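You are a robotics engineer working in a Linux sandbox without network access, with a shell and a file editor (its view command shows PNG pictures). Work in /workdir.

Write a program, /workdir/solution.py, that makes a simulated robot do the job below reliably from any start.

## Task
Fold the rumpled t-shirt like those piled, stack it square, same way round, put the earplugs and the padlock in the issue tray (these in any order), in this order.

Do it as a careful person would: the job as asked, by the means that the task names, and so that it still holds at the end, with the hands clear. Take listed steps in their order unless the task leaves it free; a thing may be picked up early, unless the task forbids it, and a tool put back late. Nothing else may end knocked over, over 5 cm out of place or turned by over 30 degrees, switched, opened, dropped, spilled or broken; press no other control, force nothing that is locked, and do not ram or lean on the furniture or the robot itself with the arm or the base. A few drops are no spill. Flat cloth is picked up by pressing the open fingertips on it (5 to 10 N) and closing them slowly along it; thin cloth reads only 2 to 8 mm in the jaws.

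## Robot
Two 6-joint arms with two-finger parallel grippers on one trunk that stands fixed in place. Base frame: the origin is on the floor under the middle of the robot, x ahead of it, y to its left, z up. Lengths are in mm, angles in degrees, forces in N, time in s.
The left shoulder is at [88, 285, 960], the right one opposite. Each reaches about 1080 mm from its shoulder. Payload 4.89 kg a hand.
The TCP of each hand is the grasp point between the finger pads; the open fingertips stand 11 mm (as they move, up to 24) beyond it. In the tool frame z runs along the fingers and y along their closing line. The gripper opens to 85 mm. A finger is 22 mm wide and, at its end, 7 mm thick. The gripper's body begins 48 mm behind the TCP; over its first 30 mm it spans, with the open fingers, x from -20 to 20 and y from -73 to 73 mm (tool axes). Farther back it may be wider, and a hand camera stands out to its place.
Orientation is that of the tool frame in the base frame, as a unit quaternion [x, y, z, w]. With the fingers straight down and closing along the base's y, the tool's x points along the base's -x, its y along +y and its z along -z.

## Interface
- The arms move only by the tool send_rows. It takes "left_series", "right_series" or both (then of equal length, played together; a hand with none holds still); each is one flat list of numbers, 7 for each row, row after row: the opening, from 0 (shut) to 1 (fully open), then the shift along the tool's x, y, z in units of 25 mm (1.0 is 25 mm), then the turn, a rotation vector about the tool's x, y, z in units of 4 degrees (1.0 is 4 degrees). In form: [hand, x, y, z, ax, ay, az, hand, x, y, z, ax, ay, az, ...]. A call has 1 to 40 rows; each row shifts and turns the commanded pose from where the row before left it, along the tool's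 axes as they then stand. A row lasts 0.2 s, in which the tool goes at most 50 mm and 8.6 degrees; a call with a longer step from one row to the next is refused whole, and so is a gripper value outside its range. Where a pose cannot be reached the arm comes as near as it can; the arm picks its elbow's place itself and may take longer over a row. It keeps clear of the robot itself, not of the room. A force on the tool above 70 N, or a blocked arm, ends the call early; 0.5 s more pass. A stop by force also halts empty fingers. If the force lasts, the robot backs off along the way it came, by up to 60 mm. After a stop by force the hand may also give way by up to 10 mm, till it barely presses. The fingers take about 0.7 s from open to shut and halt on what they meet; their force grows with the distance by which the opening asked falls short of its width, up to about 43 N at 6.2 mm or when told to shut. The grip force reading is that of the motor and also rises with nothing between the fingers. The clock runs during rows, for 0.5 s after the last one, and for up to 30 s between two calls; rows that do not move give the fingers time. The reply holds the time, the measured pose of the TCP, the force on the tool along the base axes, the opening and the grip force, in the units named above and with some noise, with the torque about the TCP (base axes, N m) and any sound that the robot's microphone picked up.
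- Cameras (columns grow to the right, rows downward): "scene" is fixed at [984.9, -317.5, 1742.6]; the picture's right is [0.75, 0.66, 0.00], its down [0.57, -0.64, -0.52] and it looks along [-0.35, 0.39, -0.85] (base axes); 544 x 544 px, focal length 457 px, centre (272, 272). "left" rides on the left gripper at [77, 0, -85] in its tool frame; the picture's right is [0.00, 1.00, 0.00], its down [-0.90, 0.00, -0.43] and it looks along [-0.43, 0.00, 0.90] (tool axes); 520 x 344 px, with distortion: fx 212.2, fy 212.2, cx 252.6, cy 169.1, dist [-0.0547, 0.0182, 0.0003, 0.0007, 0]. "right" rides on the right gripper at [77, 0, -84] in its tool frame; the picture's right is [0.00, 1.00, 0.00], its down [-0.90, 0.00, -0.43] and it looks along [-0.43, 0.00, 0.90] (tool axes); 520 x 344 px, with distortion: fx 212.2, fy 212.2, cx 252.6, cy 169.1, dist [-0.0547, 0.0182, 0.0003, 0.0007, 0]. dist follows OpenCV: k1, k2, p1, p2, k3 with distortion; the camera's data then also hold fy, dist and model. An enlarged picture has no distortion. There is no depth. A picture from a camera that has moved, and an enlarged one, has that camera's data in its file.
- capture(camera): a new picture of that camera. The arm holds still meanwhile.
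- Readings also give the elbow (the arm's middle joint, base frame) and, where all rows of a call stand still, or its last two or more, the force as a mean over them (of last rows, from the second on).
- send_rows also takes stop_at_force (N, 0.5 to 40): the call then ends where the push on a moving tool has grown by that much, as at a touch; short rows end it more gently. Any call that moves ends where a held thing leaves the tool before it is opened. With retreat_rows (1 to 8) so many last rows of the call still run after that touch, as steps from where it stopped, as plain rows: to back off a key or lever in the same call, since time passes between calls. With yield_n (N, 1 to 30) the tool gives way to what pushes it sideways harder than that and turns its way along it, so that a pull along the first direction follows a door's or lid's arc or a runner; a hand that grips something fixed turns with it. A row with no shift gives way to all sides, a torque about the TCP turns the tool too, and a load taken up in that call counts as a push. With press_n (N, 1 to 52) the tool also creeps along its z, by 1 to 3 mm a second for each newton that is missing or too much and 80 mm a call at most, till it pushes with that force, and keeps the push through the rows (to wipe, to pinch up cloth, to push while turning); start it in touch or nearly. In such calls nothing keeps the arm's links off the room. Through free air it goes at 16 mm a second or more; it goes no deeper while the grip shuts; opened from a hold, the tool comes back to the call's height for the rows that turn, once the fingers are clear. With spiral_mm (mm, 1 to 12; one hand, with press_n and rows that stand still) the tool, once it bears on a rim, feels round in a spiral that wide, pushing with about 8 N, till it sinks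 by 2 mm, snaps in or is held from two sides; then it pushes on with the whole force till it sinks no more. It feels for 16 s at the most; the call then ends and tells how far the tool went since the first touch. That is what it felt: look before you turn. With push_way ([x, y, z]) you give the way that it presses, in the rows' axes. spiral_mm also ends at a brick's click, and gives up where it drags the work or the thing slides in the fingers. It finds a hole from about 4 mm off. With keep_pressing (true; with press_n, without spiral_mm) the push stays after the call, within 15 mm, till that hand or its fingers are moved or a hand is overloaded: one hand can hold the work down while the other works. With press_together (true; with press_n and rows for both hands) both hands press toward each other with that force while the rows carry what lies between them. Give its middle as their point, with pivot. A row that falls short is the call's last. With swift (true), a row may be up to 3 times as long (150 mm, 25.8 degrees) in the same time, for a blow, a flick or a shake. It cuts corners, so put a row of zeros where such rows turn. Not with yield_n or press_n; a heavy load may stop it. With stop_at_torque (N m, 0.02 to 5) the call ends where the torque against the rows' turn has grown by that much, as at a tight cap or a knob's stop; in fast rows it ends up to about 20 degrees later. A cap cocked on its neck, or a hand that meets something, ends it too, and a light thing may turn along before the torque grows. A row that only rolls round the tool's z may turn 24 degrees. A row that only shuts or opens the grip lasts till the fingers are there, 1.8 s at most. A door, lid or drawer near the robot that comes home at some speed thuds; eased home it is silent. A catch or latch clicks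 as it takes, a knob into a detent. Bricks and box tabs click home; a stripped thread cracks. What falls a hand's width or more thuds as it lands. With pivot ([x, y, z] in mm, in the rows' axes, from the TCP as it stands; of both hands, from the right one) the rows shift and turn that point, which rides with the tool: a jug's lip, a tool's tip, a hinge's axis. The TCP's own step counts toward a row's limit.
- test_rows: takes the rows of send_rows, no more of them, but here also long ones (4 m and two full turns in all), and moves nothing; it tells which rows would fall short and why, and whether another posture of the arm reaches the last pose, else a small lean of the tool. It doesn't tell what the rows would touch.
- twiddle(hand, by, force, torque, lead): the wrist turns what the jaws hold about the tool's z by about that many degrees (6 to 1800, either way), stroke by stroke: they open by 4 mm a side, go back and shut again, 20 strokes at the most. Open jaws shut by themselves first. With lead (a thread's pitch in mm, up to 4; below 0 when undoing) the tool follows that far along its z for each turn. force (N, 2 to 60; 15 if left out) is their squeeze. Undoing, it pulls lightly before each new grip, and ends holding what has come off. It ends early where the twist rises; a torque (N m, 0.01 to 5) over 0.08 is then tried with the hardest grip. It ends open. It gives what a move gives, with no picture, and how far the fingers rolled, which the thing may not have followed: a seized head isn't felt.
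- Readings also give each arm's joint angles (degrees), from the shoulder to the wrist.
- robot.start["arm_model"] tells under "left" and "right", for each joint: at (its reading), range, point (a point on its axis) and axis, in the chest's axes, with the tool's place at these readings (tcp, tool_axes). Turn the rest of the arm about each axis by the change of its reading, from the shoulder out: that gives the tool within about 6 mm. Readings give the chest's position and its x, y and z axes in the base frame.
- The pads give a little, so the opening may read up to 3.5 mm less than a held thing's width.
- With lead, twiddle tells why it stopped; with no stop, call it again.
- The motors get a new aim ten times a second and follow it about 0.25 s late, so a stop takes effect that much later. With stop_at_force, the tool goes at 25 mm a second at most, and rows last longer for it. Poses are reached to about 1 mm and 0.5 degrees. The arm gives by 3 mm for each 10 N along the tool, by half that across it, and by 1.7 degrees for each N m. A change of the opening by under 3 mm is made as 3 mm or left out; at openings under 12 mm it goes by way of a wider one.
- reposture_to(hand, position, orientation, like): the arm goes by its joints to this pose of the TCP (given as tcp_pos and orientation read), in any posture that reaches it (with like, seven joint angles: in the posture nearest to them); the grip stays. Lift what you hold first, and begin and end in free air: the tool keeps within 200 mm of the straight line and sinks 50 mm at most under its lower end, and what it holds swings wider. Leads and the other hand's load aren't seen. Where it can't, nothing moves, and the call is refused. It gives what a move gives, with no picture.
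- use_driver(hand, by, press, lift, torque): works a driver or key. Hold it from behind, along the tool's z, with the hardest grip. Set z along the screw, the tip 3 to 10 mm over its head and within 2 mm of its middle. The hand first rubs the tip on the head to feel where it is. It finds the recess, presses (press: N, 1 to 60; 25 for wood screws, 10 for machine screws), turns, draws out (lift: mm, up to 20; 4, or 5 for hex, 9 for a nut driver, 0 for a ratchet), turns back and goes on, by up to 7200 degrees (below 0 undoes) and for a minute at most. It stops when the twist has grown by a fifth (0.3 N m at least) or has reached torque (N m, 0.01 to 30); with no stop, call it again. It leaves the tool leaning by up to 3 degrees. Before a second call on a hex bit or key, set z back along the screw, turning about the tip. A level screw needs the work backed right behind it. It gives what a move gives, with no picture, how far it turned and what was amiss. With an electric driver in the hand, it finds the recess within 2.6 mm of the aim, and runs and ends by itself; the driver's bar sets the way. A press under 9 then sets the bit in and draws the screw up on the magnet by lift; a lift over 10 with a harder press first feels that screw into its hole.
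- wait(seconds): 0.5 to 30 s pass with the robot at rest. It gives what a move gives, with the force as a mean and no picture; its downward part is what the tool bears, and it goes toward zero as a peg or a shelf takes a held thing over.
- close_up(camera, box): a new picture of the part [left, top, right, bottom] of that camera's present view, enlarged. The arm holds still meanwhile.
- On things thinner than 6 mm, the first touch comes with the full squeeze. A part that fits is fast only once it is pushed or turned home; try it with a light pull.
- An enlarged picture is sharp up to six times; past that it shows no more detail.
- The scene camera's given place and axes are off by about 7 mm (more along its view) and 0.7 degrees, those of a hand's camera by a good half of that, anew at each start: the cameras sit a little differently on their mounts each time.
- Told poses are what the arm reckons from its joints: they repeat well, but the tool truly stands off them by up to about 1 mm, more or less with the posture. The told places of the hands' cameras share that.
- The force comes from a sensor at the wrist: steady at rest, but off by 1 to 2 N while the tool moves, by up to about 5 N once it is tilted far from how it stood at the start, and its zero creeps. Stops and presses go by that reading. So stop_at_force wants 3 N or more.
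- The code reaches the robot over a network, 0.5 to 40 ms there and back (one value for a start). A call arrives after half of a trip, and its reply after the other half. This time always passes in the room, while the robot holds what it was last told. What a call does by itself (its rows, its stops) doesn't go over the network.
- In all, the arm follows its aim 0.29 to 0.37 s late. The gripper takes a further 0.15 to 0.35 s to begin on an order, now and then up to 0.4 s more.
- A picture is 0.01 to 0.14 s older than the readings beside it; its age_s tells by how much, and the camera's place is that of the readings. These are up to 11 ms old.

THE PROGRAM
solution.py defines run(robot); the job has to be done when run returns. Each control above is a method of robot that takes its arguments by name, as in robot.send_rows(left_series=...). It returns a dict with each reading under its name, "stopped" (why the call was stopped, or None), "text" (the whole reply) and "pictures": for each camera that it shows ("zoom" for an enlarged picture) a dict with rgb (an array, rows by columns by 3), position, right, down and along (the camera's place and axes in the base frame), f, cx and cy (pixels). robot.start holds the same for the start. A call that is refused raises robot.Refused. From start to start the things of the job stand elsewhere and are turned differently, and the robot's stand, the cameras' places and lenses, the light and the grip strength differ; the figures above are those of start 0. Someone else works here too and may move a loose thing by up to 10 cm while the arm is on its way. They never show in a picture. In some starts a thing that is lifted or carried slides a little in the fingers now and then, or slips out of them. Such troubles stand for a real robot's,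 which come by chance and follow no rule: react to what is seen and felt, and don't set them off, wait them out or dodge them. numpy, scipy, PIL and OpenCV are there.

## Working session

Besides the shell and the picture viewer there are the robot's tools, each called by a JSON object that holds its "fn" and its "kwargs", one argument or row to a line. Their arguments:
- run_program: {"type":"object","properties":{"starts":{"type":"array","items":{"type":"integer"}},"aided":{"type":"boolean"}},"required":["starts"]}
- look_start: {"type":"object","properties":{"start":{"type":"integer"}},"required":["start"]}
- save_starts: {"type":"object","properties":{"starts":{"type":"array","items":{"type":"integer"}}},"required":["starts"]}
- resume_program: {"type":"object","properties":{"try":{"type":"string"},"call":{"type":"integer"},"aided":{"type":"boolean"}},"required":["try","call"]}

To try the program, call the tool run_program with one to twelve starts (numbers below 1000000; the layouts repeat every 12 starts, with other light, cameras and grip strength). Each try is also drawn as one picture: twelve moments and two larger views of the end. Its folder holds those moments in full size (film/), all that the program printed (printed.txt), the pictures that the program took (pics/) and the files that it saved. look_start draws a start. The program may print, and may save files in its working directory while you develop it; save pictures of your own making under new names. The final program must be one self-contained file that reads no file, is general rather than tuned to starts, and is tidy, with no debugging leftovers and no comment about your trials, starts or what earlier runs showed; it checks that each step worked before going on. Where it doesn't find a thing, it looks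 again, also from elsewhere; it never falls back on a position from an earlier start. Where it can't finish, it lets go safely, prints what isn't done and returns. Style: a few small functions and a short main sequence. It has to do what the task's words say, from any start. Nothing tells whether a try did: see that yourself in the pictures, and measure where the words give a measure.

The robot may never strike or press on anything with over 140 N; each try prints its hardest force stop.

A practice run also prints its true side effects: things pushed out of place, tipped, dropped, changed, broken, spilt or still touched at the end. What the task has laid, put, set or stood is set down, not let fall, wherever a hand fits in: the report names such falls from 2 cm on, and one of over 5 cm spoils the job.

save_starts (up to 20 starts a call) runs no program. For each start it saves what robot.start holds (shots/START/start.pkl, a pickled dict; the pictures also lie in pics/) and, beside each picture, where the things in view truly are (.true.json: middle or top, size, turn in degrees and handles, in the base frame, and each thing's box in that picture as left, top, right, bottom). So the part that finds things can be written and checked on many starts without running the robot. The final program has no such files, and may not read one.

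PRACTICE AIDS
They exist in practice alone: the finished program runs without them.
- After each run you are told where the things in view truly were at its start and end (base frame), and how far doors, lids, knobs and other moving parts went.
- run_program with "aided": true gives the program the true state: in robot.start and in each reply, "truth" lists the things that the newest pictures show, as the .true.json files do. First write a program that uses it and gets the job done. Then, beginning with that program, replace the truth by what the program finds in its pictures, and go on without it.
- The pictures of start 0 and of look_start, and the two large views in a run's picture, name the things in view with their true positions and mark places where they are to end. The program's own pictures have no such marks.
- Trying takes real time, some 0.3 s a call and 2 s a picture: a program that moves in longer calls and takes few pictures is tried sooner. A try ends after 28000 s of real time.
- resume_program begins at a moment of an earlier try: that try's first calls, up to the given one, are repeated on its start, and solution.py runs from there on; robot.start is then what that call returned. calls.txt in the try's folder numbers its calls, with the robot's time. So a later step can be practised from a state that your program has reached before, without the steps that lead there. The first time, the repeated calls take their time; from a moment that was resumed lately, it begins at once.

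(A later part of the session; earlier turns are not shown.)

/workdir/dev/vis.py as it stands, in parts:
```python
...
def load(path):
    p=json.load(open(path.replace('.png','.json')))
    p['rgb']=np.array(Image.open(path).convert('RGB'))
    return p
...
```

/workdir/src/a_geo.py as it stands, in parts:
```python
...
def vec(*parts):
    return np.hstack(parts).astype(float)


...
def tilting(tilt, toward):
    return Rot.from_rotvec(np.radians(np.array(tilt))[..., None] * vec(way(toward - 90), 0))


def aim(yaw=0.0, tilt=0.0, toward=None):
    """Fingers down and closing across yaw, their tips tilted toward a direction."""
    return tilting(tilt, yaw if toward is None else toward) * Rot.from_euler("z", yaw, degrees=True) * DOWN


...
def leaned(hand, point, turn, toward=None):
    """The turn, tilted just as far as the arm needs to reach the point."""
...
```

View /workdir/pics/t.png

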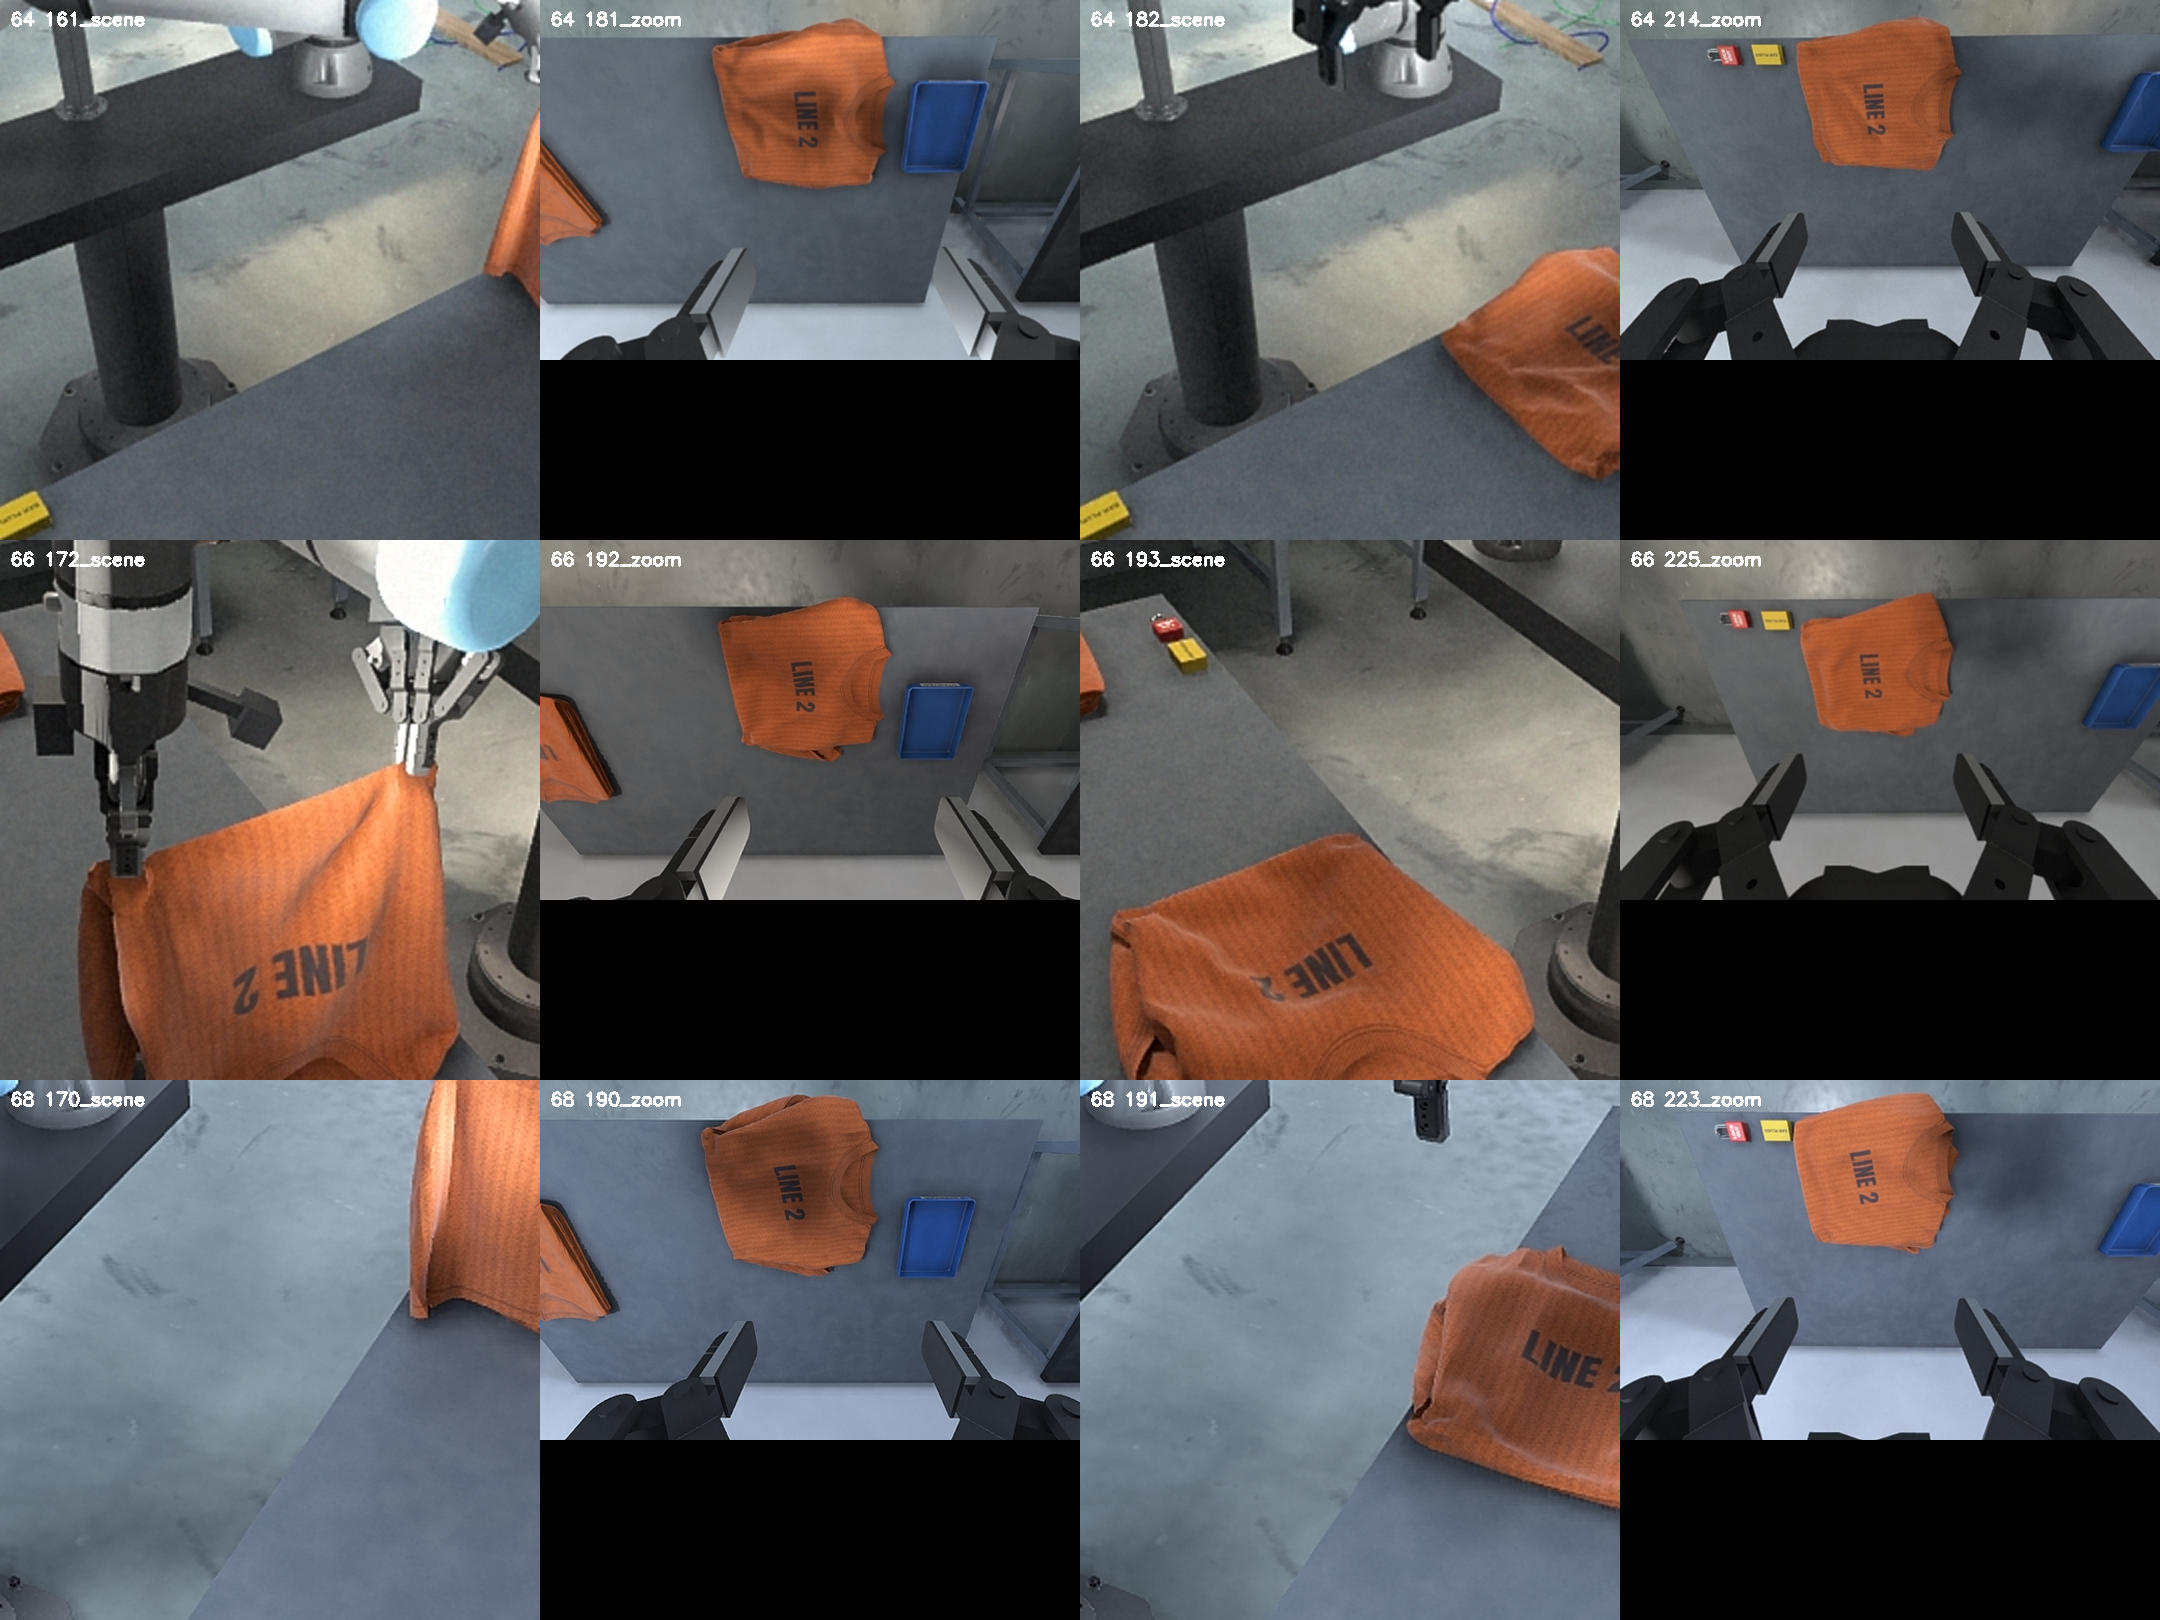

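```bash
cd /workdir; for s in 60 62 69; do echo "--- $s"; sed -n '/== (spread/,$p' runs/020_start$s/log.txt | cut -c1-230 | grep -v "^    end"; done; echo; sed -n '/== (tuck_lower/,$p' runs/020_start61/log.txt | cut -c1-230 | grep -v "^    end"; tail -5 runs/020_start62/calls.txt | cut -c1-300; nproc
```

```text
--- 60
#89 t=107.1 w=160 == (spread)
#92 t=109.6 w=164 heap (centre=([857., 156.]), yaw=88.0, length=0, width=0)
#94 t=115.6 w=193 touch | l [935, 349, 765] F[0, -1, 2] w47.2 g0.4 | r [691, -201, 1256] F[0, -1, 1] w85.3 g0.1
#95 t=117.5 w=230 shut | l [935, 349, 767] F[-1, -1, 7] w4.4 g35.7 | r [691, -201, 1257] F[0, -1, 1] w85.3 g0.1
#98 t=123.0 w=344 corner ([732. 262.] local [101. 129.])
    lifted own [[732, 273, 742], [879, 123, 756], [816, 225, 741], [1015, 430, 885]] neck [928, 372, 788] open 0.26 top 1000.0
#100 t=126.6 w=396 touch | l [984, 402, 996] F[0, -3, -2] w4.4 g35.3 | r [752, 251, 767] F[0, -1, 3] w38.4 g0.0
#101 t=128.6 w=430 shut | l [984, 402, 996] F[0, -3, -2] w4.4 g35.0 | r [753, 252, 768] F[-1, 0, 6] w1.3 g35.2
  stopped: stopped in row 22 (right hand): the held thing left the tool; the commanded pose is now the measured one
#103 t=134.7 w=556 FAILED spread: stopped in row 22 (right hand): the held thing left the tool; the commanded pose is now the measured one
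--- 62
#57 t=59.1 w=96 == (spread)
#60 t=61.8 w=100 heap (centre=([824.,  18.]), yaw=71.7, length=0, width=0)
#62 t=67.8 w=118 touch | l [952, 182, 770] F[0, 0, 1] w46.8 g0.3 | r [690, -201, 1255] F[0, 0, 0] w85.3 g0.0
#63 t=69.7 w=138 shut | l [952, 182, 770] F[-3, -2, 7] w4.3 g31.6 | r [690, -201, 1255] F[0, 0, 0] w85.3 g0.1
  text: ['right hand out of reach, approached as far as the arm can: row 10 (row 10: the arm would meet the other arm; short by 9.0 mm and 1.0 degrees)']
#65 t=74.7 w=212 FAILED spread: a pose is out of reach | l [1014, 219, 997] F[1, -1, -2] w4.3 g31.4 | r [752, 109, 939] F[1, 0, 0] w85.3 g0.0
  text: ['left hand out of reach, approached as far as the arm can: row 3 (row 3: the arm would meet the other arm; short by 5.0 mm and 0.0 degrees)']
--- 69
#71 t=79.6 w=123 == (spread)
#74 t=82.9 w=128 heap (centre=([888., 114.]), yaw=75.4, length=0, width=0)
#76 t=88.8 w=162 touch | l [1005, 286, 773] F[-1, -1, 2] w47.2 g0.0 | r [690, -200, 1255] F[0, 0, 0] w85.2 g0.0
#77 t=91.5 w=216 shut | l [1008, 289, 770] F[-2, -2, 5] w3.6 g21.7 | r [690, -200, 1255] F[0, -1, 0] w85.2 g0.1
  text: ['right hand out of reach, approached as far as the arm can: row 10 (row 10: the arm would meet the other arm; short by 10.0 mm and 1.0 degrees)']
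#79 t=96.3 w=302 FAILED spread: a pose is out of reach | l [1066, 326, 998] F[-1, -2, -1] w3.1 g22.2 | r [791, 155, 966] F[0, 0, 0] w85.2 g0.1

#119 t=210.9 w=1580 == (tuck_lower_half)
    fold2 own [[741, -224, 742], [888, -223, 741], [788, 318, 741], [890, 286, 745]] neck [856, 436, 742] open 0.55 top 763.0
#123 t=214.0 w=1586 strip (centre=([843., 110.]), yaw=86.9, length=(671.8), width=(286.0))
#123 t=214.0 w=1586 across ([705. 124.] [985. 108.] 280)
#126 t=222.6 w=1624 touch | l [957, 68, 769] F[1, -1, 2] w42.8 g0.4 | r [727, 83, 769] F[-1, -1, 4] w42.8 g0.2
#127 t=228.9 w=1699 shut | l [960, 86, 769] F[1, 0, 7] w4.8 g9.8 | r [728, 101, 770] F[-2, 0, 7] w6.0 g7.3
#128 t=231.6 w=1728 again | l [959, 86, 771] F[0, 0, 2] w2.9 g35.8 | r [728, 101, 771] F[-1, -1, 2] w3.2 g36.0
#129 t=236.4 w=1780 carried | l [974, 344, 1062] F[1, -1, 0] w2.9 g35.4 | r [740, 358, 1061] F[0, -2, -1] w3.2 g36.0
    hang3 own [[690, 341, 743], [1005, 322, 742], [874, 336, 744], [812, 374, 764]] neck [857, 436, 742] open 0.13 top 1065.0
  text: ['left hand out of reach, approached as far as the arm can: row 22 (row 22: the arm would meet the other arm; short by 10.0 mm and 1.0 degrees)']
#131 t=241.5 w=1842 FAILED tuck_lower_half: a pose is out of reach | l [959, 88, 797] F[0, 2, 0] w2.9 g35.9 | r [727, 94, 790] F[0, 0, 0] w3.2 g35.9
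  text: ['right hand out of reach, approached as far as the arm can: row 2 (row 2: the arm would meet the other arm; short by 25.0 mm and 0.0 degrees)']
61 67.8 s send_rows
62 69.7 s send_rows
63 72.0 s send_rows
64 74.7 s send_rows
65 76.0 s send_rows
2
```

```bash
cd /workdir; for s in 64 65 70 71; do echo "--- $s"; sed -n '/== (stack/,$p' runs/020_start$s/log.txt | cut -c1-200 | grep -v "^    end"| grep -v "stacked own\|packet own"; done
```

```text
--- 64
#148 t=263.5 w=1908 == (stack)
#153 t=265.6 w=1912 packet (centre=([731., 255.]), yaw=88.4, length=(372.4), width=(320.0))
#156 t=268.5 w=1915 pile (centre=([ 895., -516.]), yaw=12.7, length=357.8, width=290.1)
#159 t=279.2 w=1930 dragged | l [691, 380, 1254] F[1, 0, -1] w85.2 g0.0 | r [830, -182, 786] F[1, -6, 9] w86.0 g1.6
#162 t=282.2 w=1934 pile (centre=([ 860., -191.]), yaw=11.8, length=358.0, width=290.8)
    staged pile [861, -185, 768] -80.0
    staged pile0 [877, -182, 749] -82.0
#166 t=292.4 w=1943 squeezed | l [796, -48, 775] F[-2, 6, 1] w25.2 g0.1 | r [865, -345, 772] F[1, -6, 0] w25.6 g0.1
#167 t=299.9 w=1953 turned | l [568, -169, 772] F[-5, 0, -1] w25.2 g0.0 | r [873, -172, 775] F[5, 0, -1] w25.6 g0.0
#171 t=305.0 w=1961 pile (centre=([ 724., -146.]), yaw=89.5, length=361.8, width=284.8)
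    turned pile [721, -143, 769] -1.0
    turned pile0 [727, -125, 749] -4.0
#171 t=305.0 w=1961 across ([571. 145.] [878. 137.] 307)
#174 t=313.1 w=1996 touch | l [606, 104, 772] F[-1, 0, 0] w43.2 g0.2 | r [844, 98, 772] F[0, 0, 3] w43.2 g0.2
#175 t=315.9 w=2036 shut | l [608, 105, 772] F[0, 1, 8] w5.2 g18.3 | r [843, 98, 771] F[-3, 0, 7] w3.2 g26.6
#176 t=322.4 w=2133 slid | l [601, -304, 817] F[0, 2, 1] w4.8 g16.9 | r [844, -306, 819] F[0, 0, 1] w3.2 g26.6
#181 t=329.8 w=2166 pile (centre=([ 734., -151.]), yaw=90.0, length=392.0, width=354.0)
    stacked pile [721, -143, 769] -1.0
    stacked pile0 [727, -125, 749] -4.0
#182 t=329.8 w=2167 == (return_pile)
#186 t=340.5 w=2242 squeezed | l [568, -173, 773] F[-6, 0, 2] w25.6 g0.0 | r [881, -174, 773] F[4, -1, 0] w25.6 g0.1
#187 t=348.0 w=2383 turned | l [795, -93, 773] F[-1, 2, 0] w25.6 g0.0 | r [862, -419, 772] F[0, 0, 0] w25.6 g0.0
#191 t=353.1 w=2398 pile (centre=([ 871., -243.]), yaw=17.9, length=386.3, width=370.2)
#195 t=365.6 w=2464 pushed | l [692, 381, 1254] F[0, 0, 0] w84.8 g0.0 | r [890, -311, 762] F[-1, 2, 2] w72.0 g0.6
#199 t=369.9 w=2480 pile (centre=([ 941., -473.]), yaw=15.1, length=386.9, width=365.4)
#203 t=379.5 w=2493 pushed | l [690, 380, 1254] F[0, 0, 0] w84.8 g0.1 | r [898, -312, 763] F[0, 2, 1] w71.6 g0.3
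#207 t=383.6 w=2512 pile (centre=([ 941., -477.]), yaw=14.4, length=387.7, width=363.7)
#211 t=392.5 w=2526 pushed | l [690, 380, 1255] F[0, 0, 0] w84.8 g0.0 | r [899, -316, 762] F[0, 2, 1] w73.2 g0.6
#215 t=396.7 w=2545 pile (centre=([ 941., -483.]), yaw=14.2, length=386.7, width=363.0)
#219 t=406.4 w=2566 pushed | l [690, 380, 1255] F[0, 1, 1] w84.8 g0.0 | r [899, -318, 762] F[-2, 1, 1] w72.0 g0.7
#223 t=411.2 w=2582 pile (centre=([ 941., -485.]), yaw=14.2, length=386.7, width=362.5)
#227 t=419.9 w=2603 pushed | l [689, 380, 1255] F[0, 0, -1] w84.8 g0.2 | r [898, -316, 762] F[0, 1, 0] w72.4 g0.1
#231 t=424.3 w=2617 pile (centre=([ 941., -485.]), yaw=14.0, length=386.6, width=362.4)
#235 t=433.1 w=2627 pushed | l [690, 380, 1255] F[0, 0, 0] w84.8 g0.0 | r [899, -315, 763] F[-1, 0, 1] w72.4 g0.0
#236 t=433.9 w=2634 FAILED return_pile: the pile does not go back to its place | l [690, 381, 1255] F[0, 0, -1] w84.8 g0.0 | r [895, -301, 763] F[0, 0, 1] w72.4 g0.0
--- 65
#169 t=298.4 w=1952 == (stack)
#174 t=301.3 w=1956 packet (centre=([739., 233.]), yaw=89.8, length=(361.8), width=(314.0))
#177 t=305.0 w=1959 pile (centre=([ 863., -460.]), yaw=-1.6, length=360.2, width=293.0)
#180 t=315.6 w=1971 dragged | l [690, 380, 1255] F[1, 0, 0] w85.1 g0.1 | r [835, -196, 786] F[-1, -6, 10] w85.9 g3.9
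#183 t=318.7 w=1975 pile (centre=([ 863., -200.]), yaw=-1.5, length=360.7, width=295.2)
    staged pile [861, -199, 768] -92.0
    staged pile0 [878, -210, 749] -95.0
#187 t=328.8 w=1985 squeezed | l [842, -48, 774] F[1, 6, 0] w25.1 g0.1 | r [829, -352, 772] F[-1, -6, 0] w25.1 g0.1
#188 t=336.4 w=1998 turned | l [586, -193, 772] F[-4, 1, 2] w25.1 g0.7 | r [889, -184, 775] F[6, -1, -1] w25.5 g0.4
#192 t=341.7 w=2006 pile (centre=([ 741., -164.]), yaw=93.0, length=366.7, width=288.3)
    turned pile [735, -165, 769] 3.0
    turned pile0 [736, -149, 749] 0.0
#192 t=341.7 w=2006 across ([588. 124.] [889. 124.] 301)
#195 t=349.7 w=2058 touch | l [623, 86, 773] F[1, 0, 2] w42.6 g0.1 | r [855, 83, 773] F[0, 0, 2] w43.3 g0.9
#196 t=355.4 w=2148 shut | l [624, 86, 774] F[2, 0, 8] w7.2 g22.8 | r [854, 84, 773] F[0, 0, 7] w3.4 g44.7
#197 t=361.9 w=2247 slid | l [633, -332, 815] F[2, 2, 4] w6.5 g20.6 | r [867, -320, 815] F[0, 2, 2] w3.4 g43.7
#202 t=370.0 w=2294 pile (centre=([ 750., -177.]), yaw=92.9, length=381.2, width=362.0)
    stacked pile [736, -186, 769] 3.0
    stacked pile0 [736, -154, 749] 0.0
#203 t=370.0 w=2295 == (return_pile)
#207 t=380.8 w=2334 squeezed | l [584, -200, 773] F[-5, 0, 3] w25.1 g0.2 | r [897, -184, 774] F[3, 0, 0] w25.5 g0.1
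#208 t=388.3 w=2442 turned | l [849, -95, 772] F[0, 7, 2] w25.1 g0.1 | r [823, -403, 773] F[-1, -5, 0] w25.5 g0.6
#212 t=394.2 w=2459 pile (centre=([ 851., -256.]), yaw=0.0, length=384.0, width=350.0)
#216 t=404.4 w=2472 pushed | l [690, 380, 1252] F[1, 0, 0] w84.7 g0.0 | r [850, -109, 762] F[0, 2, 0] w73.3 g0.3
#220 t=408.9 w=2485 pile (centre=([ 852., -271.]), yaw=0.0, length=386.0, width=348.0)
#224 t=418.7 w=2501 pushed | l [690, 380, 1255] F[0, 0, 0] w84.7 g0.0 | r [854, -109, 763] F[0, 2, -1] w71.4 g0.1
#228 t=423.1 w=2518 pile (centre=([ 852., -271.]), yaw=0.0, length=386.0, width=348.0)
#232 t=432.2 w=2529 pushed | l [690, 380, 1255] F[0, -1, -1] w84.7 g0.0 | r [853, -111, 763] F[0, 2, 0] w73.0 g0.0
#236 t=437.3 w=2545 pile (centre=([ 852., -274.]), yaw=0.0, length=386.0, width=346.0)
#240 t=446.4 w=2555 pushed | l [690, 380, 1256] F[0, 0, 0] w84.7 g0.1 | r [851, -109, 763] F[0, 0, 0] w71.8 g0.0
#244 t=451.0 w=2569 pile (centre=([ 852., -274.]), yaw=0.0, length=386.0, width=346.0)
#248 t=460.8 w=2579 pushed | l [690, 380, 1255] F[0, -1, 0] w84.7 g0.1 | r [852, -111, 762] F[0, 2, 0] w71.1 g0.1
#252 t=465.8 w=2593 pile (centre=([ 852., -273.]), yaw=0.0, length=386.0, width=348.0)
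#256 t=475.1 w=2603 pushed | l [690, 380, 1255] F[0, 0, 0] w84.7 g0.0 | r [852, -110, 762] F[0, 1, 0] w72.6 g0.0
#257 t=476.0 w=2609 FAILED return_pile: the pile does not go back to its place | l [690, 380, 1255] F[0, 0, 0] w84.7 g0.1 | r [852, -95, 762] F[0, 0, 0] w72.6 g0.1
--- 70
#150 t=271.0 w=1825 == (stack)
#155 t=274.0 w=1830 packet (centre=([827., 256.]), yaw=88.5, length=(358.8), width=(318.0))
#158 t=277.6 w=1833 pile (centre=([1068., -467.]), yaw=8.0, length=361.6, width=297.0)
#161 t=288.9 w=1846 dragged | l [690, 380, 1256] F[0, 1, -1] w85.1 g0.0 | r [818, -195, 787] F[2, -7, 11] w85.8 g1.1
#164 t=291.9 w=1850 pile (centre=([ 956., -182.]), yaw=5.8, length=361.6, width=295.6)
    staged pile [954, -187, 767] -83.0
    staged pile0 [971, -167, 749] -86.0
#168 t=302.2 w=1860 squeezed | l [911, -32, 776] F[0, 4, 0] w25.5 g0.1 | r [945, -340, 773] F[0, -1, 0] w25.9 g0.1
#169 t=309.8 w=1872 turned | l [666, -168, 772] F[-5, 2, 2] w25.5 g0.0 | r [968, -162, 774] F[6, -1, 0] w25.9 g0.1
#173 t=315.2 w=1878 pile (centre=([ 823., -138.]), yaw=90.0, length=362.0, width=288.0)
    turned pile [814, -137, 769] 1.0
    turned pile0 [823, -120, 749] -3.0
#173 t=315.2 w=1878 across ([670. 136.] [973. 129.] 303)
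#176 t=323.2 w=1922 touch | l [704, 97, 772] F[1, 2, 1] w42.9 g0.2 | r [935, 89, 770] F[-1, -1, 0] w43.3 g0.4
#177 t=325.5 w=1943 shut | l [705, 96, 772] F[-1, 4, 6] w4.1 g26.9 | r [937, 90, 770] F[-2, 0, 5] w2.2 g27.0
#178 t=332.3 w=2001 slid | l [705, -312, 818] F[0, 3, 1] w4.1 g26.7 | r [943, -313, 816] F[0, 1, 0] w2.2 g26.4
#183 t=339.7 w=2031 pile (centre=([ 833., -152.]), yaw=92.1, length=394.7, width=357.8)
    stacked pile [814, -140, 769] 1.0
    stacked pile0 [823, -120, 749] -3.0
#184 t=339.7 w=2032 == (return_pile)
#188 t=350.4 w=2098 squeezed | l [665, -165, 773] F[-7, 2, 4] w25.9 g0.0 | r [981, -167, 773] F[3, 0, 0] w25.5 g0.0
#189 t=357.9 w=2231 turned | l [918, -84, 773] F[0, 3, 0] w25.9 g0.0 | r [932, -420, 773] F[0, 0, 0] w25.5 g0.1
#193 t=363.8 w=2248 pile (centre=([ 962., -226.]), yaw=-84.2, length=394.6, width=390.6)
#197 t=374.3 w=2280 pushed | l [689, 379, 1255] F[1, 1, 0] w85.1 g0.1 | r [856, -237, 766] F[-5, -1, 6] w73.3 g2.0
#201 t=378.3 w=2295 pile (centre=([1062., -216.]), yaw=-84.6, length=395.5, width=394.7)
  text: ['the right forearm leant on something, up to 14 N']
#206 t=390.2 w=2342 pile (centre=([1064., -217.]), yaw=4.7, length=395.4, width=394.8)
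  text: ['right hand out of reach, approached as far as the arm can: row 9 (row 9: joint 3 at its end (1 is at the shoulder); short by 6.0 mm and 0.0 degrees)']
#208 t=397.7 w=2360 FAILED return_pile: a pose is out of reach | l [689, 380, 1255] F[0, 1, 0] w85.1 g0.0 | r [1043, 12, 786] F[-2, 0, 1] w71.8 g0.1
  text: ['the right forearm leant on something, up to 19 N']
  text: ['the right forearm leant on something, up to 19 N']
--- 71
#183 t=322.4 w=1944 == (stack)
#188 t=324.4 w=1948 packet (centre=([744., 254.]), yaw=87.1, length=(360.3), width=(332.0))
#191 t=327.3 w=1951 pile (centre=([ 914., -516.]), yaw=13.8, length=360.2, width=291.1)
#194 t=338.0 w=1962 dragged | l [689, 380, 1255] F[0, 0, 0] w85.1 g0.1 | r [832, -183, 786] F[-1, -6, 12] w86.6 g4.3
  stopped: stopped in row 3 (right hand): the held thing left the tool; the commanded pose is now the measured one
#198 t=341.9 w=1967 pile (centre=([ 862., -177.]), yaw=13.8, length=361.1, width=291.6)
    staged pile [865, -178, 769] -77.0
    staged pile0 [881, -177, 749] -79.0
#202 t=352.0 w=1981 squeezed | l [798, -33, 771] F[-1, 3, 1] w25.9 g0.3 | r [870, -331, 771] F[2, -5, 0] w25.2 g0.1
#203 t=359.5 w=1996 turned | l [571, -162, 773] F[-6, 0, 0] w25.9 g0.4 | r [875, -171, 774] F[5, -1, 0] w25.2 g0.0
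#207 t=364.7 w=2003 pile (centre=([ 725., -134.]), yaw=90.0, length=366.0, width=288.0)
    turned pile [723, -138, 769] 0.0
    turned pile0 [729, -122, 749] -4.0
#207 t=364.7 w=2003 across ([581. 138.] [884. 122.] 303)
#210 t=372.7 w=2045 touch | l [613, 99, 773] F[-1, 0, 2] w42.9 g0.1 | r [847, 83, 771] F[-1, 0, 2] w42.5 g0.3
#211 t=374.9 w=2076 shut | l [613, 98, 773] F[-1, 0, 7] w2.2 g37.3 | r [847, 83, 769] F[-2, 0, 6] w2.2 g38.8
#212 t=381.6 w=2161 slid | l [605, -310, 817] F[-2, 0, 1] w1.9 g37.2 | r [844, -310, 817] F[0, 1, 0] w2.2 g38.4
#217 t=388.9 w=2191 pile (centre=([ 743., -137.]), yaw=90.0, length=403.9, width=363.9)
    stacked pile [723, -138, 769] -1.0
    stacked pile0 [729, -122, 749] -4.0
#218 t=388.9 w=2192 == (return_pile)
#222 t=399.8 w=2245 squeezed | l [567, -161, 773] F[-6, -1, 5] w25.2 g0.0 | r [880, -161, 772] F[4, 0, -1] w25.9 g0.1
#223 t=407.3 w=2360 turned | l [792, -87, 772] F[-2, 3, 0] w25.2 g0.0 | r [875, -425, 772] F[0, 0, 0] w25.9 g0.1
#230 t=414.9 w=2384 pile (centre=([ 868., -233.]), yaw=35.8, length=401.2, width=395.9)
#234 t=426.6 w=2440 pushed | l [690, 499, 1255] F[0, 0, 1] w85.1 g0.1 | r [891, -266, 763] F[-2, 2, 0] w72.2 g0.0
#241 t=434.3 w=2461 pile (centre=([1024., -354.]), yaw=-45.0, length=399.3, width=397.9)
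  text: ['right hand out of reach, approached as far as the arm can: row 25 (row 25: joint 3 at its end (1 is at the shoulder); short by 3.0 mm and 1.0 degrees)']
#242 t=440.2 w=2464 FAILED return_pile: a pose is out of reach | l [690, 499, 1255] F[-1, 0, 0] w85.1 g0.1 | r [1126, -206, 934] F[0, 1, 0] w75.8 g0.0
```

```bash
cd /workdir; cat /tmp/probe.py; cat runs/019_*/log.txt | cut -c1-200 | head -70; python3 -c "
import pickle;d=pickle.load(open('shots/0/start.pkl','rb'));import pprint;pprint.pprint(d['arm_model'],width=200)"
```

```text
def run(robot):
    arms=Arms(robot); arms.look()
    def test(L,R):
        series={}
        for h,path in (('left',L),('right',R)):
            cur=arms.pose[h]; rows=[]
            for p,t in path:
                t=leaned(h,p,t); b=cur.turn.inv(); rows+=[.3,*b.apply(p-cur.point)/25,*(b*t).as_rotvec(degrees=True)/4]; cur=Pose(p,t)
            series[h+'_series']=[float(v) for v in rows]
        return robot.test_rows(**series)['text']
    T=lambda a,b:tilting(np.array(float(a)),b)
    def margin(near,l,tl,r,tr,start=300):
        offs=[start]+list(range(120,-161,-20))
        if near=='left': t=test([(l+[0,d,0],tl) for d in offs],[(r,tr)]*len(offs))
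        else: t=test([(l,tl)]*len(offs),[(r-[0,d,0],tr) for d in offs])
        m=re.search(near+r' hand would fall short: row (\d+)(.{0,60})',t)
        if m: return f"{-offs[max(int(m[1])-2,0)]}"+('e' if 'end' in m[2] else '')
        return 'ok' if 'every row' in t else t[:70]
    if LAYOUT[0]==0:
      for cx in (730,790,850):
        for name,tl in (('0',aim(0)),('s20',T(20,-90)*aim(0)),('s35',T(35,-90)*aim(0)),('s25o12',T(25,-90)*aim(0,12)),('s35o12',T(35,-90)*aim(0,12))):
          for rn,tr in (('r0',aim(0)),('r20',T(20,90)*aim(0))):
            log('turn',cx,f'{name:8}{rn:4}',' | '.join(' '.join(f"{margin('left',vec(cx-g,y,z),tl,vec(cx+g,y,z),tr):>5}" for y in (-150,-220,-290)) for g,z in ((155,773),(190,773),(190,870))))
    if LAYOUT[0]==1:
      for cx in (730,790,840):
        for name,tr in (('20/22',aim(20,22)),('+20',T(20,90)*aim(20,22)),('+35',T(35,90)*aim(20,22))):
            log('half',cx,f'{name:8}',' '.join(f"{margin('right',vec(cx+105,y,z),aim(-20),vec(cx-105,y,z),tr):>5}" for y,z in ((60,770),(90,770),(130,830),(240,950),(350,1080),(350,1040),(250,980),(110,830))))
    if LAYOUT[0]==2:
      for cx in (730,790,840):
        for name,tl in (('-20/22',aim(-20,22)),('+20',T(20,-90)*aim(-20,22)),('+35',T(35,-90)*aim(-20,22))):
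            log('slide',cx,f'{name:8}',' '.join(f"{margin('left',vec(cx-110,y,z),tl,vec(cx+110,y,z),aim(20)):>5}" for y,z in ((100,775),(70,825),(-30,840),(-130,840),(-230,840),(-330,820),(-380,820),(-380,900))))
layout 0
turn 730 0       r0     100    80    ok |    20    20     0 |    20   -40   -80
turn 730 0       r20     ok    ok    ok |    80    60    ok |    40     0   -40
turn 730 s20     r0      ok    ok    ok |    ok    ok    ok |   100    60    40
turn 730 s20     r20     ok    ok    ok |    ok    ok    ok |   140   120    80
turn 730 s35     r0      ok    ok    ok |    ok    ok    ok |    ok    ok    ok
turn 730 s35     r20     ok    ok    ok |    ok    ok    ok |    ok    ok    ok
turn 730 s25o12  r0      ok    ok    ok |    80    80    ok |    80    20   -20
turn 730 s25o12  r20     ok    ok    ok |   140    ok    ok |   100    60    20
turn 730 s35o12  r0      ok    ok    ok |   140    ok    ok |   120    80    40
turn 730 s35o12  r20     ok    ok    ok |    ok    ok    ok |   140   120    80
turn 790 0       r0     100   140    ok |    60    20   -40 |    60     0   -40
turn 790 0       r20     ok    ok    ok |    80    20   -20 |    80    20   -20
turn 790 s20     r0      ok    ok    ok |    ok    ok    ok |    ok   120    60
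turn 790 s20     r20     ok    ok    ok |    ok    ok    ok |    ok   120    80
turn 790 s35     r0      ok    ok    ok |    ok    ok    ok |    ok    ok    ok
turn 790 s35     r20     ok    ok    ok |    ok    ok    ok |    ok    ok    ok
turn 790 s25o12  r0      ok    ok    ok |    ok   100    40 |   140    80    40
turn 790 s25o12  r20     ok    ok    ok |    ok   100    40 |    ok   100    40
turn 790 s35o12  r0      ok    ok    ok |    ok    ok    ok |    ok    ok    80
turn 790 s35o12  r20     ok    ok    ok |    ok    ok   120 |    ok   140    80
turn 850 0       r0     140    ok  140e |   120    ok    ok |   120    80    20
turn 850 0       r20     ok    ok  140e |   120   100   100 |   140    80    60
turn 850 s20     r0      ok    ok  140e |    ok    ok    ok |    ok    ok    ok
turn 850 s20     r20     ok    ok  140e |    ok    ok    ok |    ok    ok    ok
turn 850 s35     r0      ok    ok  140e |    ok    ok    ok |    ok    ok    ok
turn 850 s35     r20     ok    ok  140e |    ok    ok    ok |    ok    ok    ok
turn 850 s25o12  r0      ok    ok  140e |    ok    ok    ok |    ok    ok    ok
turn 850 s25o12  r20     ok    ok  140e |    ok    ok    ok |    ok   140   140
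turn 850 s35o12  r0      ok    ok  140e |    ok    ok    ok |    ok    ok    ok
turn 850 s35o12  r20     ok    ok  140e |    ok    ok    ok |    ok    ok    ok
    end own [[758, 264, 743], [861, 79, 755], [821, 199, 741], [827, 369, 741]] neck [894, 227, 742] open 0.26 top 804.0 corners [[944, 380, 748], [797, 382, 749], [842, -127, 754], [895, -108, 762]]
    end earplugs [666, -253, 751] -71.0
    end padlock [685, -85, 750] 17.0
    end tray [812, 546, 757] -70.0
layout 1
half 730 20/22       ok    ok    ok    ok  140e  140e    ok    ok
half 730 +20         ok    ok    ok    ok  140e    ok    ok    ok
half 730 +35         ok    ok    ok    ok  140e    ok    ok    ok
half 790 20/22       ok    ok   140    ok    60    60    ok   140
half 790 +20         ok    ok    ok    ok  100e  120e    ok    ok
half 790 +35         ok    ok    ok    ok  100e  120e    ok    ok
half 840 20/22       ok   140   120    ok   60e   60e    ok   140
half 840 +20         ok    ok    ok    ok   80e   80e    ok    ok
half 840 +35         ok    ok    ok    ok   60e   80e    ok    ok
    end own [[783, 136, 743], [863, -60, 755], [837, 64, 741], [865, 232, 741]] neck [913, 83, 742] open 0.25 top 804.0 corners [[836, 248, 749], [817, -262, 754], [856, -266, 753], [982, 229, 748]]
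    end earplugs [752, -313, 751] -88.0
    end padlock [712, -486, 750] -170.0
    end pile [944, -511, 769] -90.0
layout 2
slide 730 -20/22      ok    ok    ok    ok    ok    ok  100e  120e
slide 730 +20         ok    ok    ok    ok    ok    ok  120e  120e
slide 730 +35         ok    ok    ok    ok    ok    ok  120e  120e
slide 790 -20/22      ok    ok    ok   140    ok  120e   60e   80e
slide 790 +20         ok    ok    ok    ok    ok  120e   80e   80e
slide 790 +35         ok    ok    ok    ok    ok  120e   80e   80e
slide 840 -20/22      40    40    ok   120    ok   80e   40e   40e
slide 840 +20         80    80    ok    ok    ok   80e   40e   40e
slide 840 +35         80   120    ok    ok    ok   80e   40e   40e
    end own [[756, 146, 743], [808, -59, 755], [800, 68, 741], [850, 230, 741]] neck [877, 75, 742] open 0.26 top 804.0 corners [[824, 250, 749], [736, -253, 754], [792, -249, 762], [965, 211, 748]]
    end earplugs [664, -359, 751] -95.0
    end padlock [679, -541, 750] -178.0
{'left': {'at': [-11.87, 11.28, 0.0, 98.49, 109.78, 89.99, -11.86],
          'axis': [[0.0, 0.0, -1.0], [-0.2056, 0.9786, 0.0], [0.0, 0.0, 0.0], [-0.2056, 0.9786, 0.0], [0.2056, -0.9786, 0.0], [0.9786, 0.2056, 0.0002], [-0.0002, 0.0001, 1.0]],
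          'point': [[60.0, 420.0, 0.0], [88.4, 284.9, 0.0], [88.4, 284.9, 0.0], [142.8, 430.2, 416.8], [503.8, 506.1, 284.2], [529.9, 381.8, 284.2], [627.8, 402.4, 184.2]],
          'range': [[-170.0, 170.0], [-95.0, 112.0], [0.0, 0.0], [2.0, 164.0], [-66.0, 273.0], [-170.0, 170.0], [-175.0, 175.0]],
          'slides': [False, False, False, False, False, False, False],
          'tcp': [627.8, 402.4, 42.2],
          'tool_axes': [[-1.0, -0.0001, -0.0002], [-0.0001, 1.0, -0.0001], [0.0002, -0.0001, -1.0]]},
 'right': {'at': [17.28, 9.35, 0.0, 94.14, 103.53, 89.99, 17.3],
           'axis': [[0.0, 0.0, 1.0], [-0.2971, 0.9548, 0.0], [0.0, 0.0, 0.0], [-0.2971, 0.9548, 0.0], [0.2971, -0.9548, 0.0], [-0.9548, -0.2971, -0.0008], [0.0007, 0.0004, -1.0]],
           'point': [[60.0, -420.0, 0.0], [19.0, -288.2, 0.0], [19.0, -288.2, 0.0], [123.8, -392.8, 419.4], [487.8, -279.6, 327.9], [450.1, -158.3, 327.9], [545.6, -128.5, 228.0]],
           'range': [[-170.0, 170.0], [-95.0, 112.0], [0.0, 0.0], [2.0, 164.0], [-66.0, 273.0], [-170.0, 170.0], [-175.0, 175.0]],
           'slides': [False, False, False, False, False, False, False],
           'tcp': [545.7, -128.5, 85.9],
           'tool_axes': [[-1.0, 0.0002, -0.0007], [0.0002, 1.0, 0.0004], [0.0007, 0.0004, -1.0]]}}
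```

```bash
cd /workdir; cat dev/dry.py | head -70; cat > dev/clr.py <<'E'
import numpy as np
from scipy.spatial.transform import Rotation as Rot
def skeleton(hand,p,R):
    s=1 if hand=='left' else -1; root=np.array([60,420*s,960.]); f=R.apply([0,0,1]); c=np.asarray(p,float)-242*f; w=c-root
    sw=np.arctan2(w[1],w[0])+s*np.arcsin(134/np.hypot(w[0],w[1])); n=np.array([-np.sin(sw),np.cos(sw),0]); u=np.array([np.cos(sw),np.sin(sw),0])
    l=np.cross(f,n); l/=np.linalg.norm(l); w2=c-100*l; w1=w2+s*127*n
    a,b=(w1-root)@u,(w1-root)[2]; d=min(np.hypot(a,b),816.9)
    t=np.arctan2(b,a)+np.arccos((425**2+d*d-392**2)/(2*425*d)); e=root+425*(np.cos(t)*u+[0,0,np.sin(t)])
    T=lambda *v:p+R.apply(v)
    return {'upper':(root-s*138*n,e-s*138*n,60),'elbow':(e-s*138*n,e+s*10*n,60),'fore':(e-s*7*n,w1,42),'w1':(w1+s*10*n,w2,42),'w2':(w2-50*l,c,42),'hand':(c-45*f,T(0,0,-100),42),
            'body':(T(0,-35,-70),T(0,35,-70),30),'fing':(T(0,0,-50),T(0,0,10),18),'cam':(T(40,0,-110),T(77,0,-90),22)},np.hypot(a,b)
def clearance(pl,Rl,pr,Rr):
    A,_=skeleton('left',pl,Rl); B,_=skeleton('right',pr,Rr); t=np.linspace(0,1,25)[:,None]
    best=(1e9,'')
    for i,(a,b,r) in A.items():
        P=a+t*(b-a)
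        for j,(c,d,q) in B.items():
            v=d-c; k=np.clip((P-c)@v/(v@v),0,1)[:,None]; m=np.linalg.norm(P-c-k*v,axis=1).min()-r-q
            if m<best[0]: best=(m,i+'/'+j)
    return best
E
cat > /tmp/c1.py <<'E'
import sys; sys.path.insert(0,'/workdir/dev'); from clr import *
exec(open('/workdir/src/a_geo.py').read())
T=lambda a,b:tilting(np.array(float(a)),b)
def cl(l,tl,r,tr): 
    c=clearance(l,leaned('left',l,tl),r,leaned('right',r,tr)); return f'{c[0]:.0f} {c[1]}'
# probe: near hand is moved by d; last ok offset = -margin, fails at -margin-20
def show(near,l,tl,r,tr,m):
    out=[]
    for d in (-m,-m-20):
        out.append(cl(l+[0,d,0],tl,r,tr) if near=='left' else cl(l,tl,r-[0,d,0],tr))
    print(near,l,r,m,out)
for cx,tl,tr,g,z,ms in ((730,aim(0),aim(0),155,773,(100,80,None)),(730,aim(0),aim(0),190,773,(20,20,0)),(730,aim(0),aim(0),190,870,(20,-40,-80)),(730,T(20,-90)*aim(0),aim(0),190,870,(100,60,40)),(790,aim(0),aim(0),190,773,(60,20,-40)),(790,aim(0),T(20,90)*aim(0),190,870,(80,20,-20)),(850,aim(0),aim(0),190,870,(120,80,20))):
    for y,m in zip((-150,-220,-290),ms):
        if m is not None: show('left',vec(cx-g,y,z),tl,vec(cx+g,y,z),tr,m)
for cx,y,z,m in ((790,130,830,140),(790,350,1080,60),(840,90,770,140),(840,130,830,120)): show('right',vec(cx+105,y,z),aim(-20),vec(cx-105,y,z),aim(20,22),m)
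for cx,tl,y,z,m in ((840,aim(-20,22),100,775,40),(840,aim(-20,22),70,825,40),(840,aim(-20,22),-130,840,120),(840,T(20,-90)*aim(-20,22),100,775,80),(790,aim(-20,22),-130,840,140)): show('left',vec(cx-110,y,z),tl,vec(cx+110,y,z),aim(20),m)
print('62',cl(vec(1014,219,997),aim(71.7),vec(752,109,939),aim(38)),'69',cl(vec(1066,326,998),aim(75),vec(791,155,966),aim(38)))
print('61',cl(vec(959,88,797),T(30,87)*aim(-23),vec(727,94,790),T(30,87)*aim(17,22)))
E
python3 /tmp/c1.py
```

```text
import sys,os; sys.path.insert(0,'/workdir/dev'); os.chdir('/tmp')
from fake import Fake
from vis import load
src=open('/workdir/solution.py').read()
def setup(k=7,s=19,idx=('002','003')):
    if os.path.exists('log.txt'): os.remove('log.txt')
    G={}; exec(src,G)
    state={'idx':idx}
    r=Fake(k,lambda c:load(f"/workdir/runs/009_start{s}/pics/{state['idx'][c=='right']}_{'right' if c=='right' else 'left'}.png"))
    return G,r,state
def attempt(f,*a):
    import traceback
    try: return f(*a)
    except Exception as e: print(f.__name__,'->',repr(e) if type(e).__name__=='Failed' else traceback.format_exc())
left [ 575. -150.  773.] [ 885. -150.  773.] 100 ['-1 hand/fore', '-19 hand/fore']
left [ 575. -220.  773.] [ 885. -220.  773.] 80 ['-3 hand/fore', '-19 hand/fore']
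left [ 540. -150.  773.] [ 920. -150.  773.] 20 ['14 hand/upper', '6 hand/upper']
left [ 540. -220.  773.] [ 920. -220.  773.] 20 ['12 hand/upper', '10 hand/elbow']
left [ 540. -290.  773.] [ 920. -290.  773.] 0 ['18 hand/elbow', '18 hand/elbow']
left [ 540. -150.  870.] [ 920. -150.  870.] 20 ['18 w2/upper', '5 w2/upper']
left [ 540. -220.  870.] [ 920. -220.  870.] -40 ['30 hand/upper', '16 w2/upper']
left [ 540. -290.  870.] [ 920. -290.  870.] -80 ['29 hand/upper', '19 hand/upper']
left [ 540. -150.  870.] [ 920. -150.  870.] 100 ['27 w2/upper', '16 w2/upper']
left [ 540. -220.  870.] [ 920. -220.  870.] 60 ['27 w2/upper', '16 w2/upper']
left [ 540. -290.  870.] [ 920. -290.  870.] 40 ['21 hand/upper', '14 hand/upper']
left [ 600. -150.  773.] [ 980. -150.  773.] 60 ['22 w2/upper', '10 w2/upper']
left [ 600. -220.  773.] [ 980. -220.  773.] 20 ['22 w2/upper', '11 w2/upper']
left [ 600. -290.  773.] [ 980. -290.  773.] -40 ['31 w2/upper', '20 w2/upper']
left [ 600. -150.  870.] [ 980. -150.  870.] 80 ['23 w2/upper', '10 w1/upper']
left [ 600. -220.  870.] [ 980. -220.  870.] 20 ['33 w2/upper', '19 w2/upper']
left [ 600. -290.  870.] [ 980. -290.  870.] -20 ['29 w2/upper', '16 w2/upper']
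left [ 660. -150.  870.] [1040. -150.  870.] 120 ['4 hand/fore', '-8 hand/fore']
left [ 660. -220.  870.] [1040. -220.  870.] 80 ['13 w2/upper', '5 w2/upper']
left [ 660. -290.  870.] [1040. -290.  870.] 20 ['25 w2/upper', '17 w1/upper']
right [895. 130. 830.] [685. 130. 830.] 140 ['-1 fore/hand', '-20 fore/hand']
right [ 895.  350. 1080.] [ 685.  350. 1080.] 60 ['10 upper/hand', '21 upper/hand']
right [945.  90. 770.] [735.  90. 770.] 140 ['9 fore/hand', '-10 fore/hand']
right [945. 130. 830.] [735. 130. 830.] 120 ['12 fore/hand', '-7 fore/hand']
left [730. 100. 775.] [950. 100. 775.] 40 ['-5 body/w2', '-20 body/w2']
left [730.  70. 825.] [950.  70. 825.] 40 ['4 hand/w2', '-14 hand/w2']
left [ 730. -130.  840.] [ 950. -130.  840.] 120 ['14 w2/fore', '-6 hand/fore']
left [730. 100. 775.] [950. 100. 775.] 80 ['-20 body/w2', '-33 body/w2']
left [ 680. -130.  840.] [ 900. -130.  840.] 140 ['-2 hand/fore', '-21 hand/fore']
62 57 w2/hand 69 107 w2/body
61 -2 w2/hand
```

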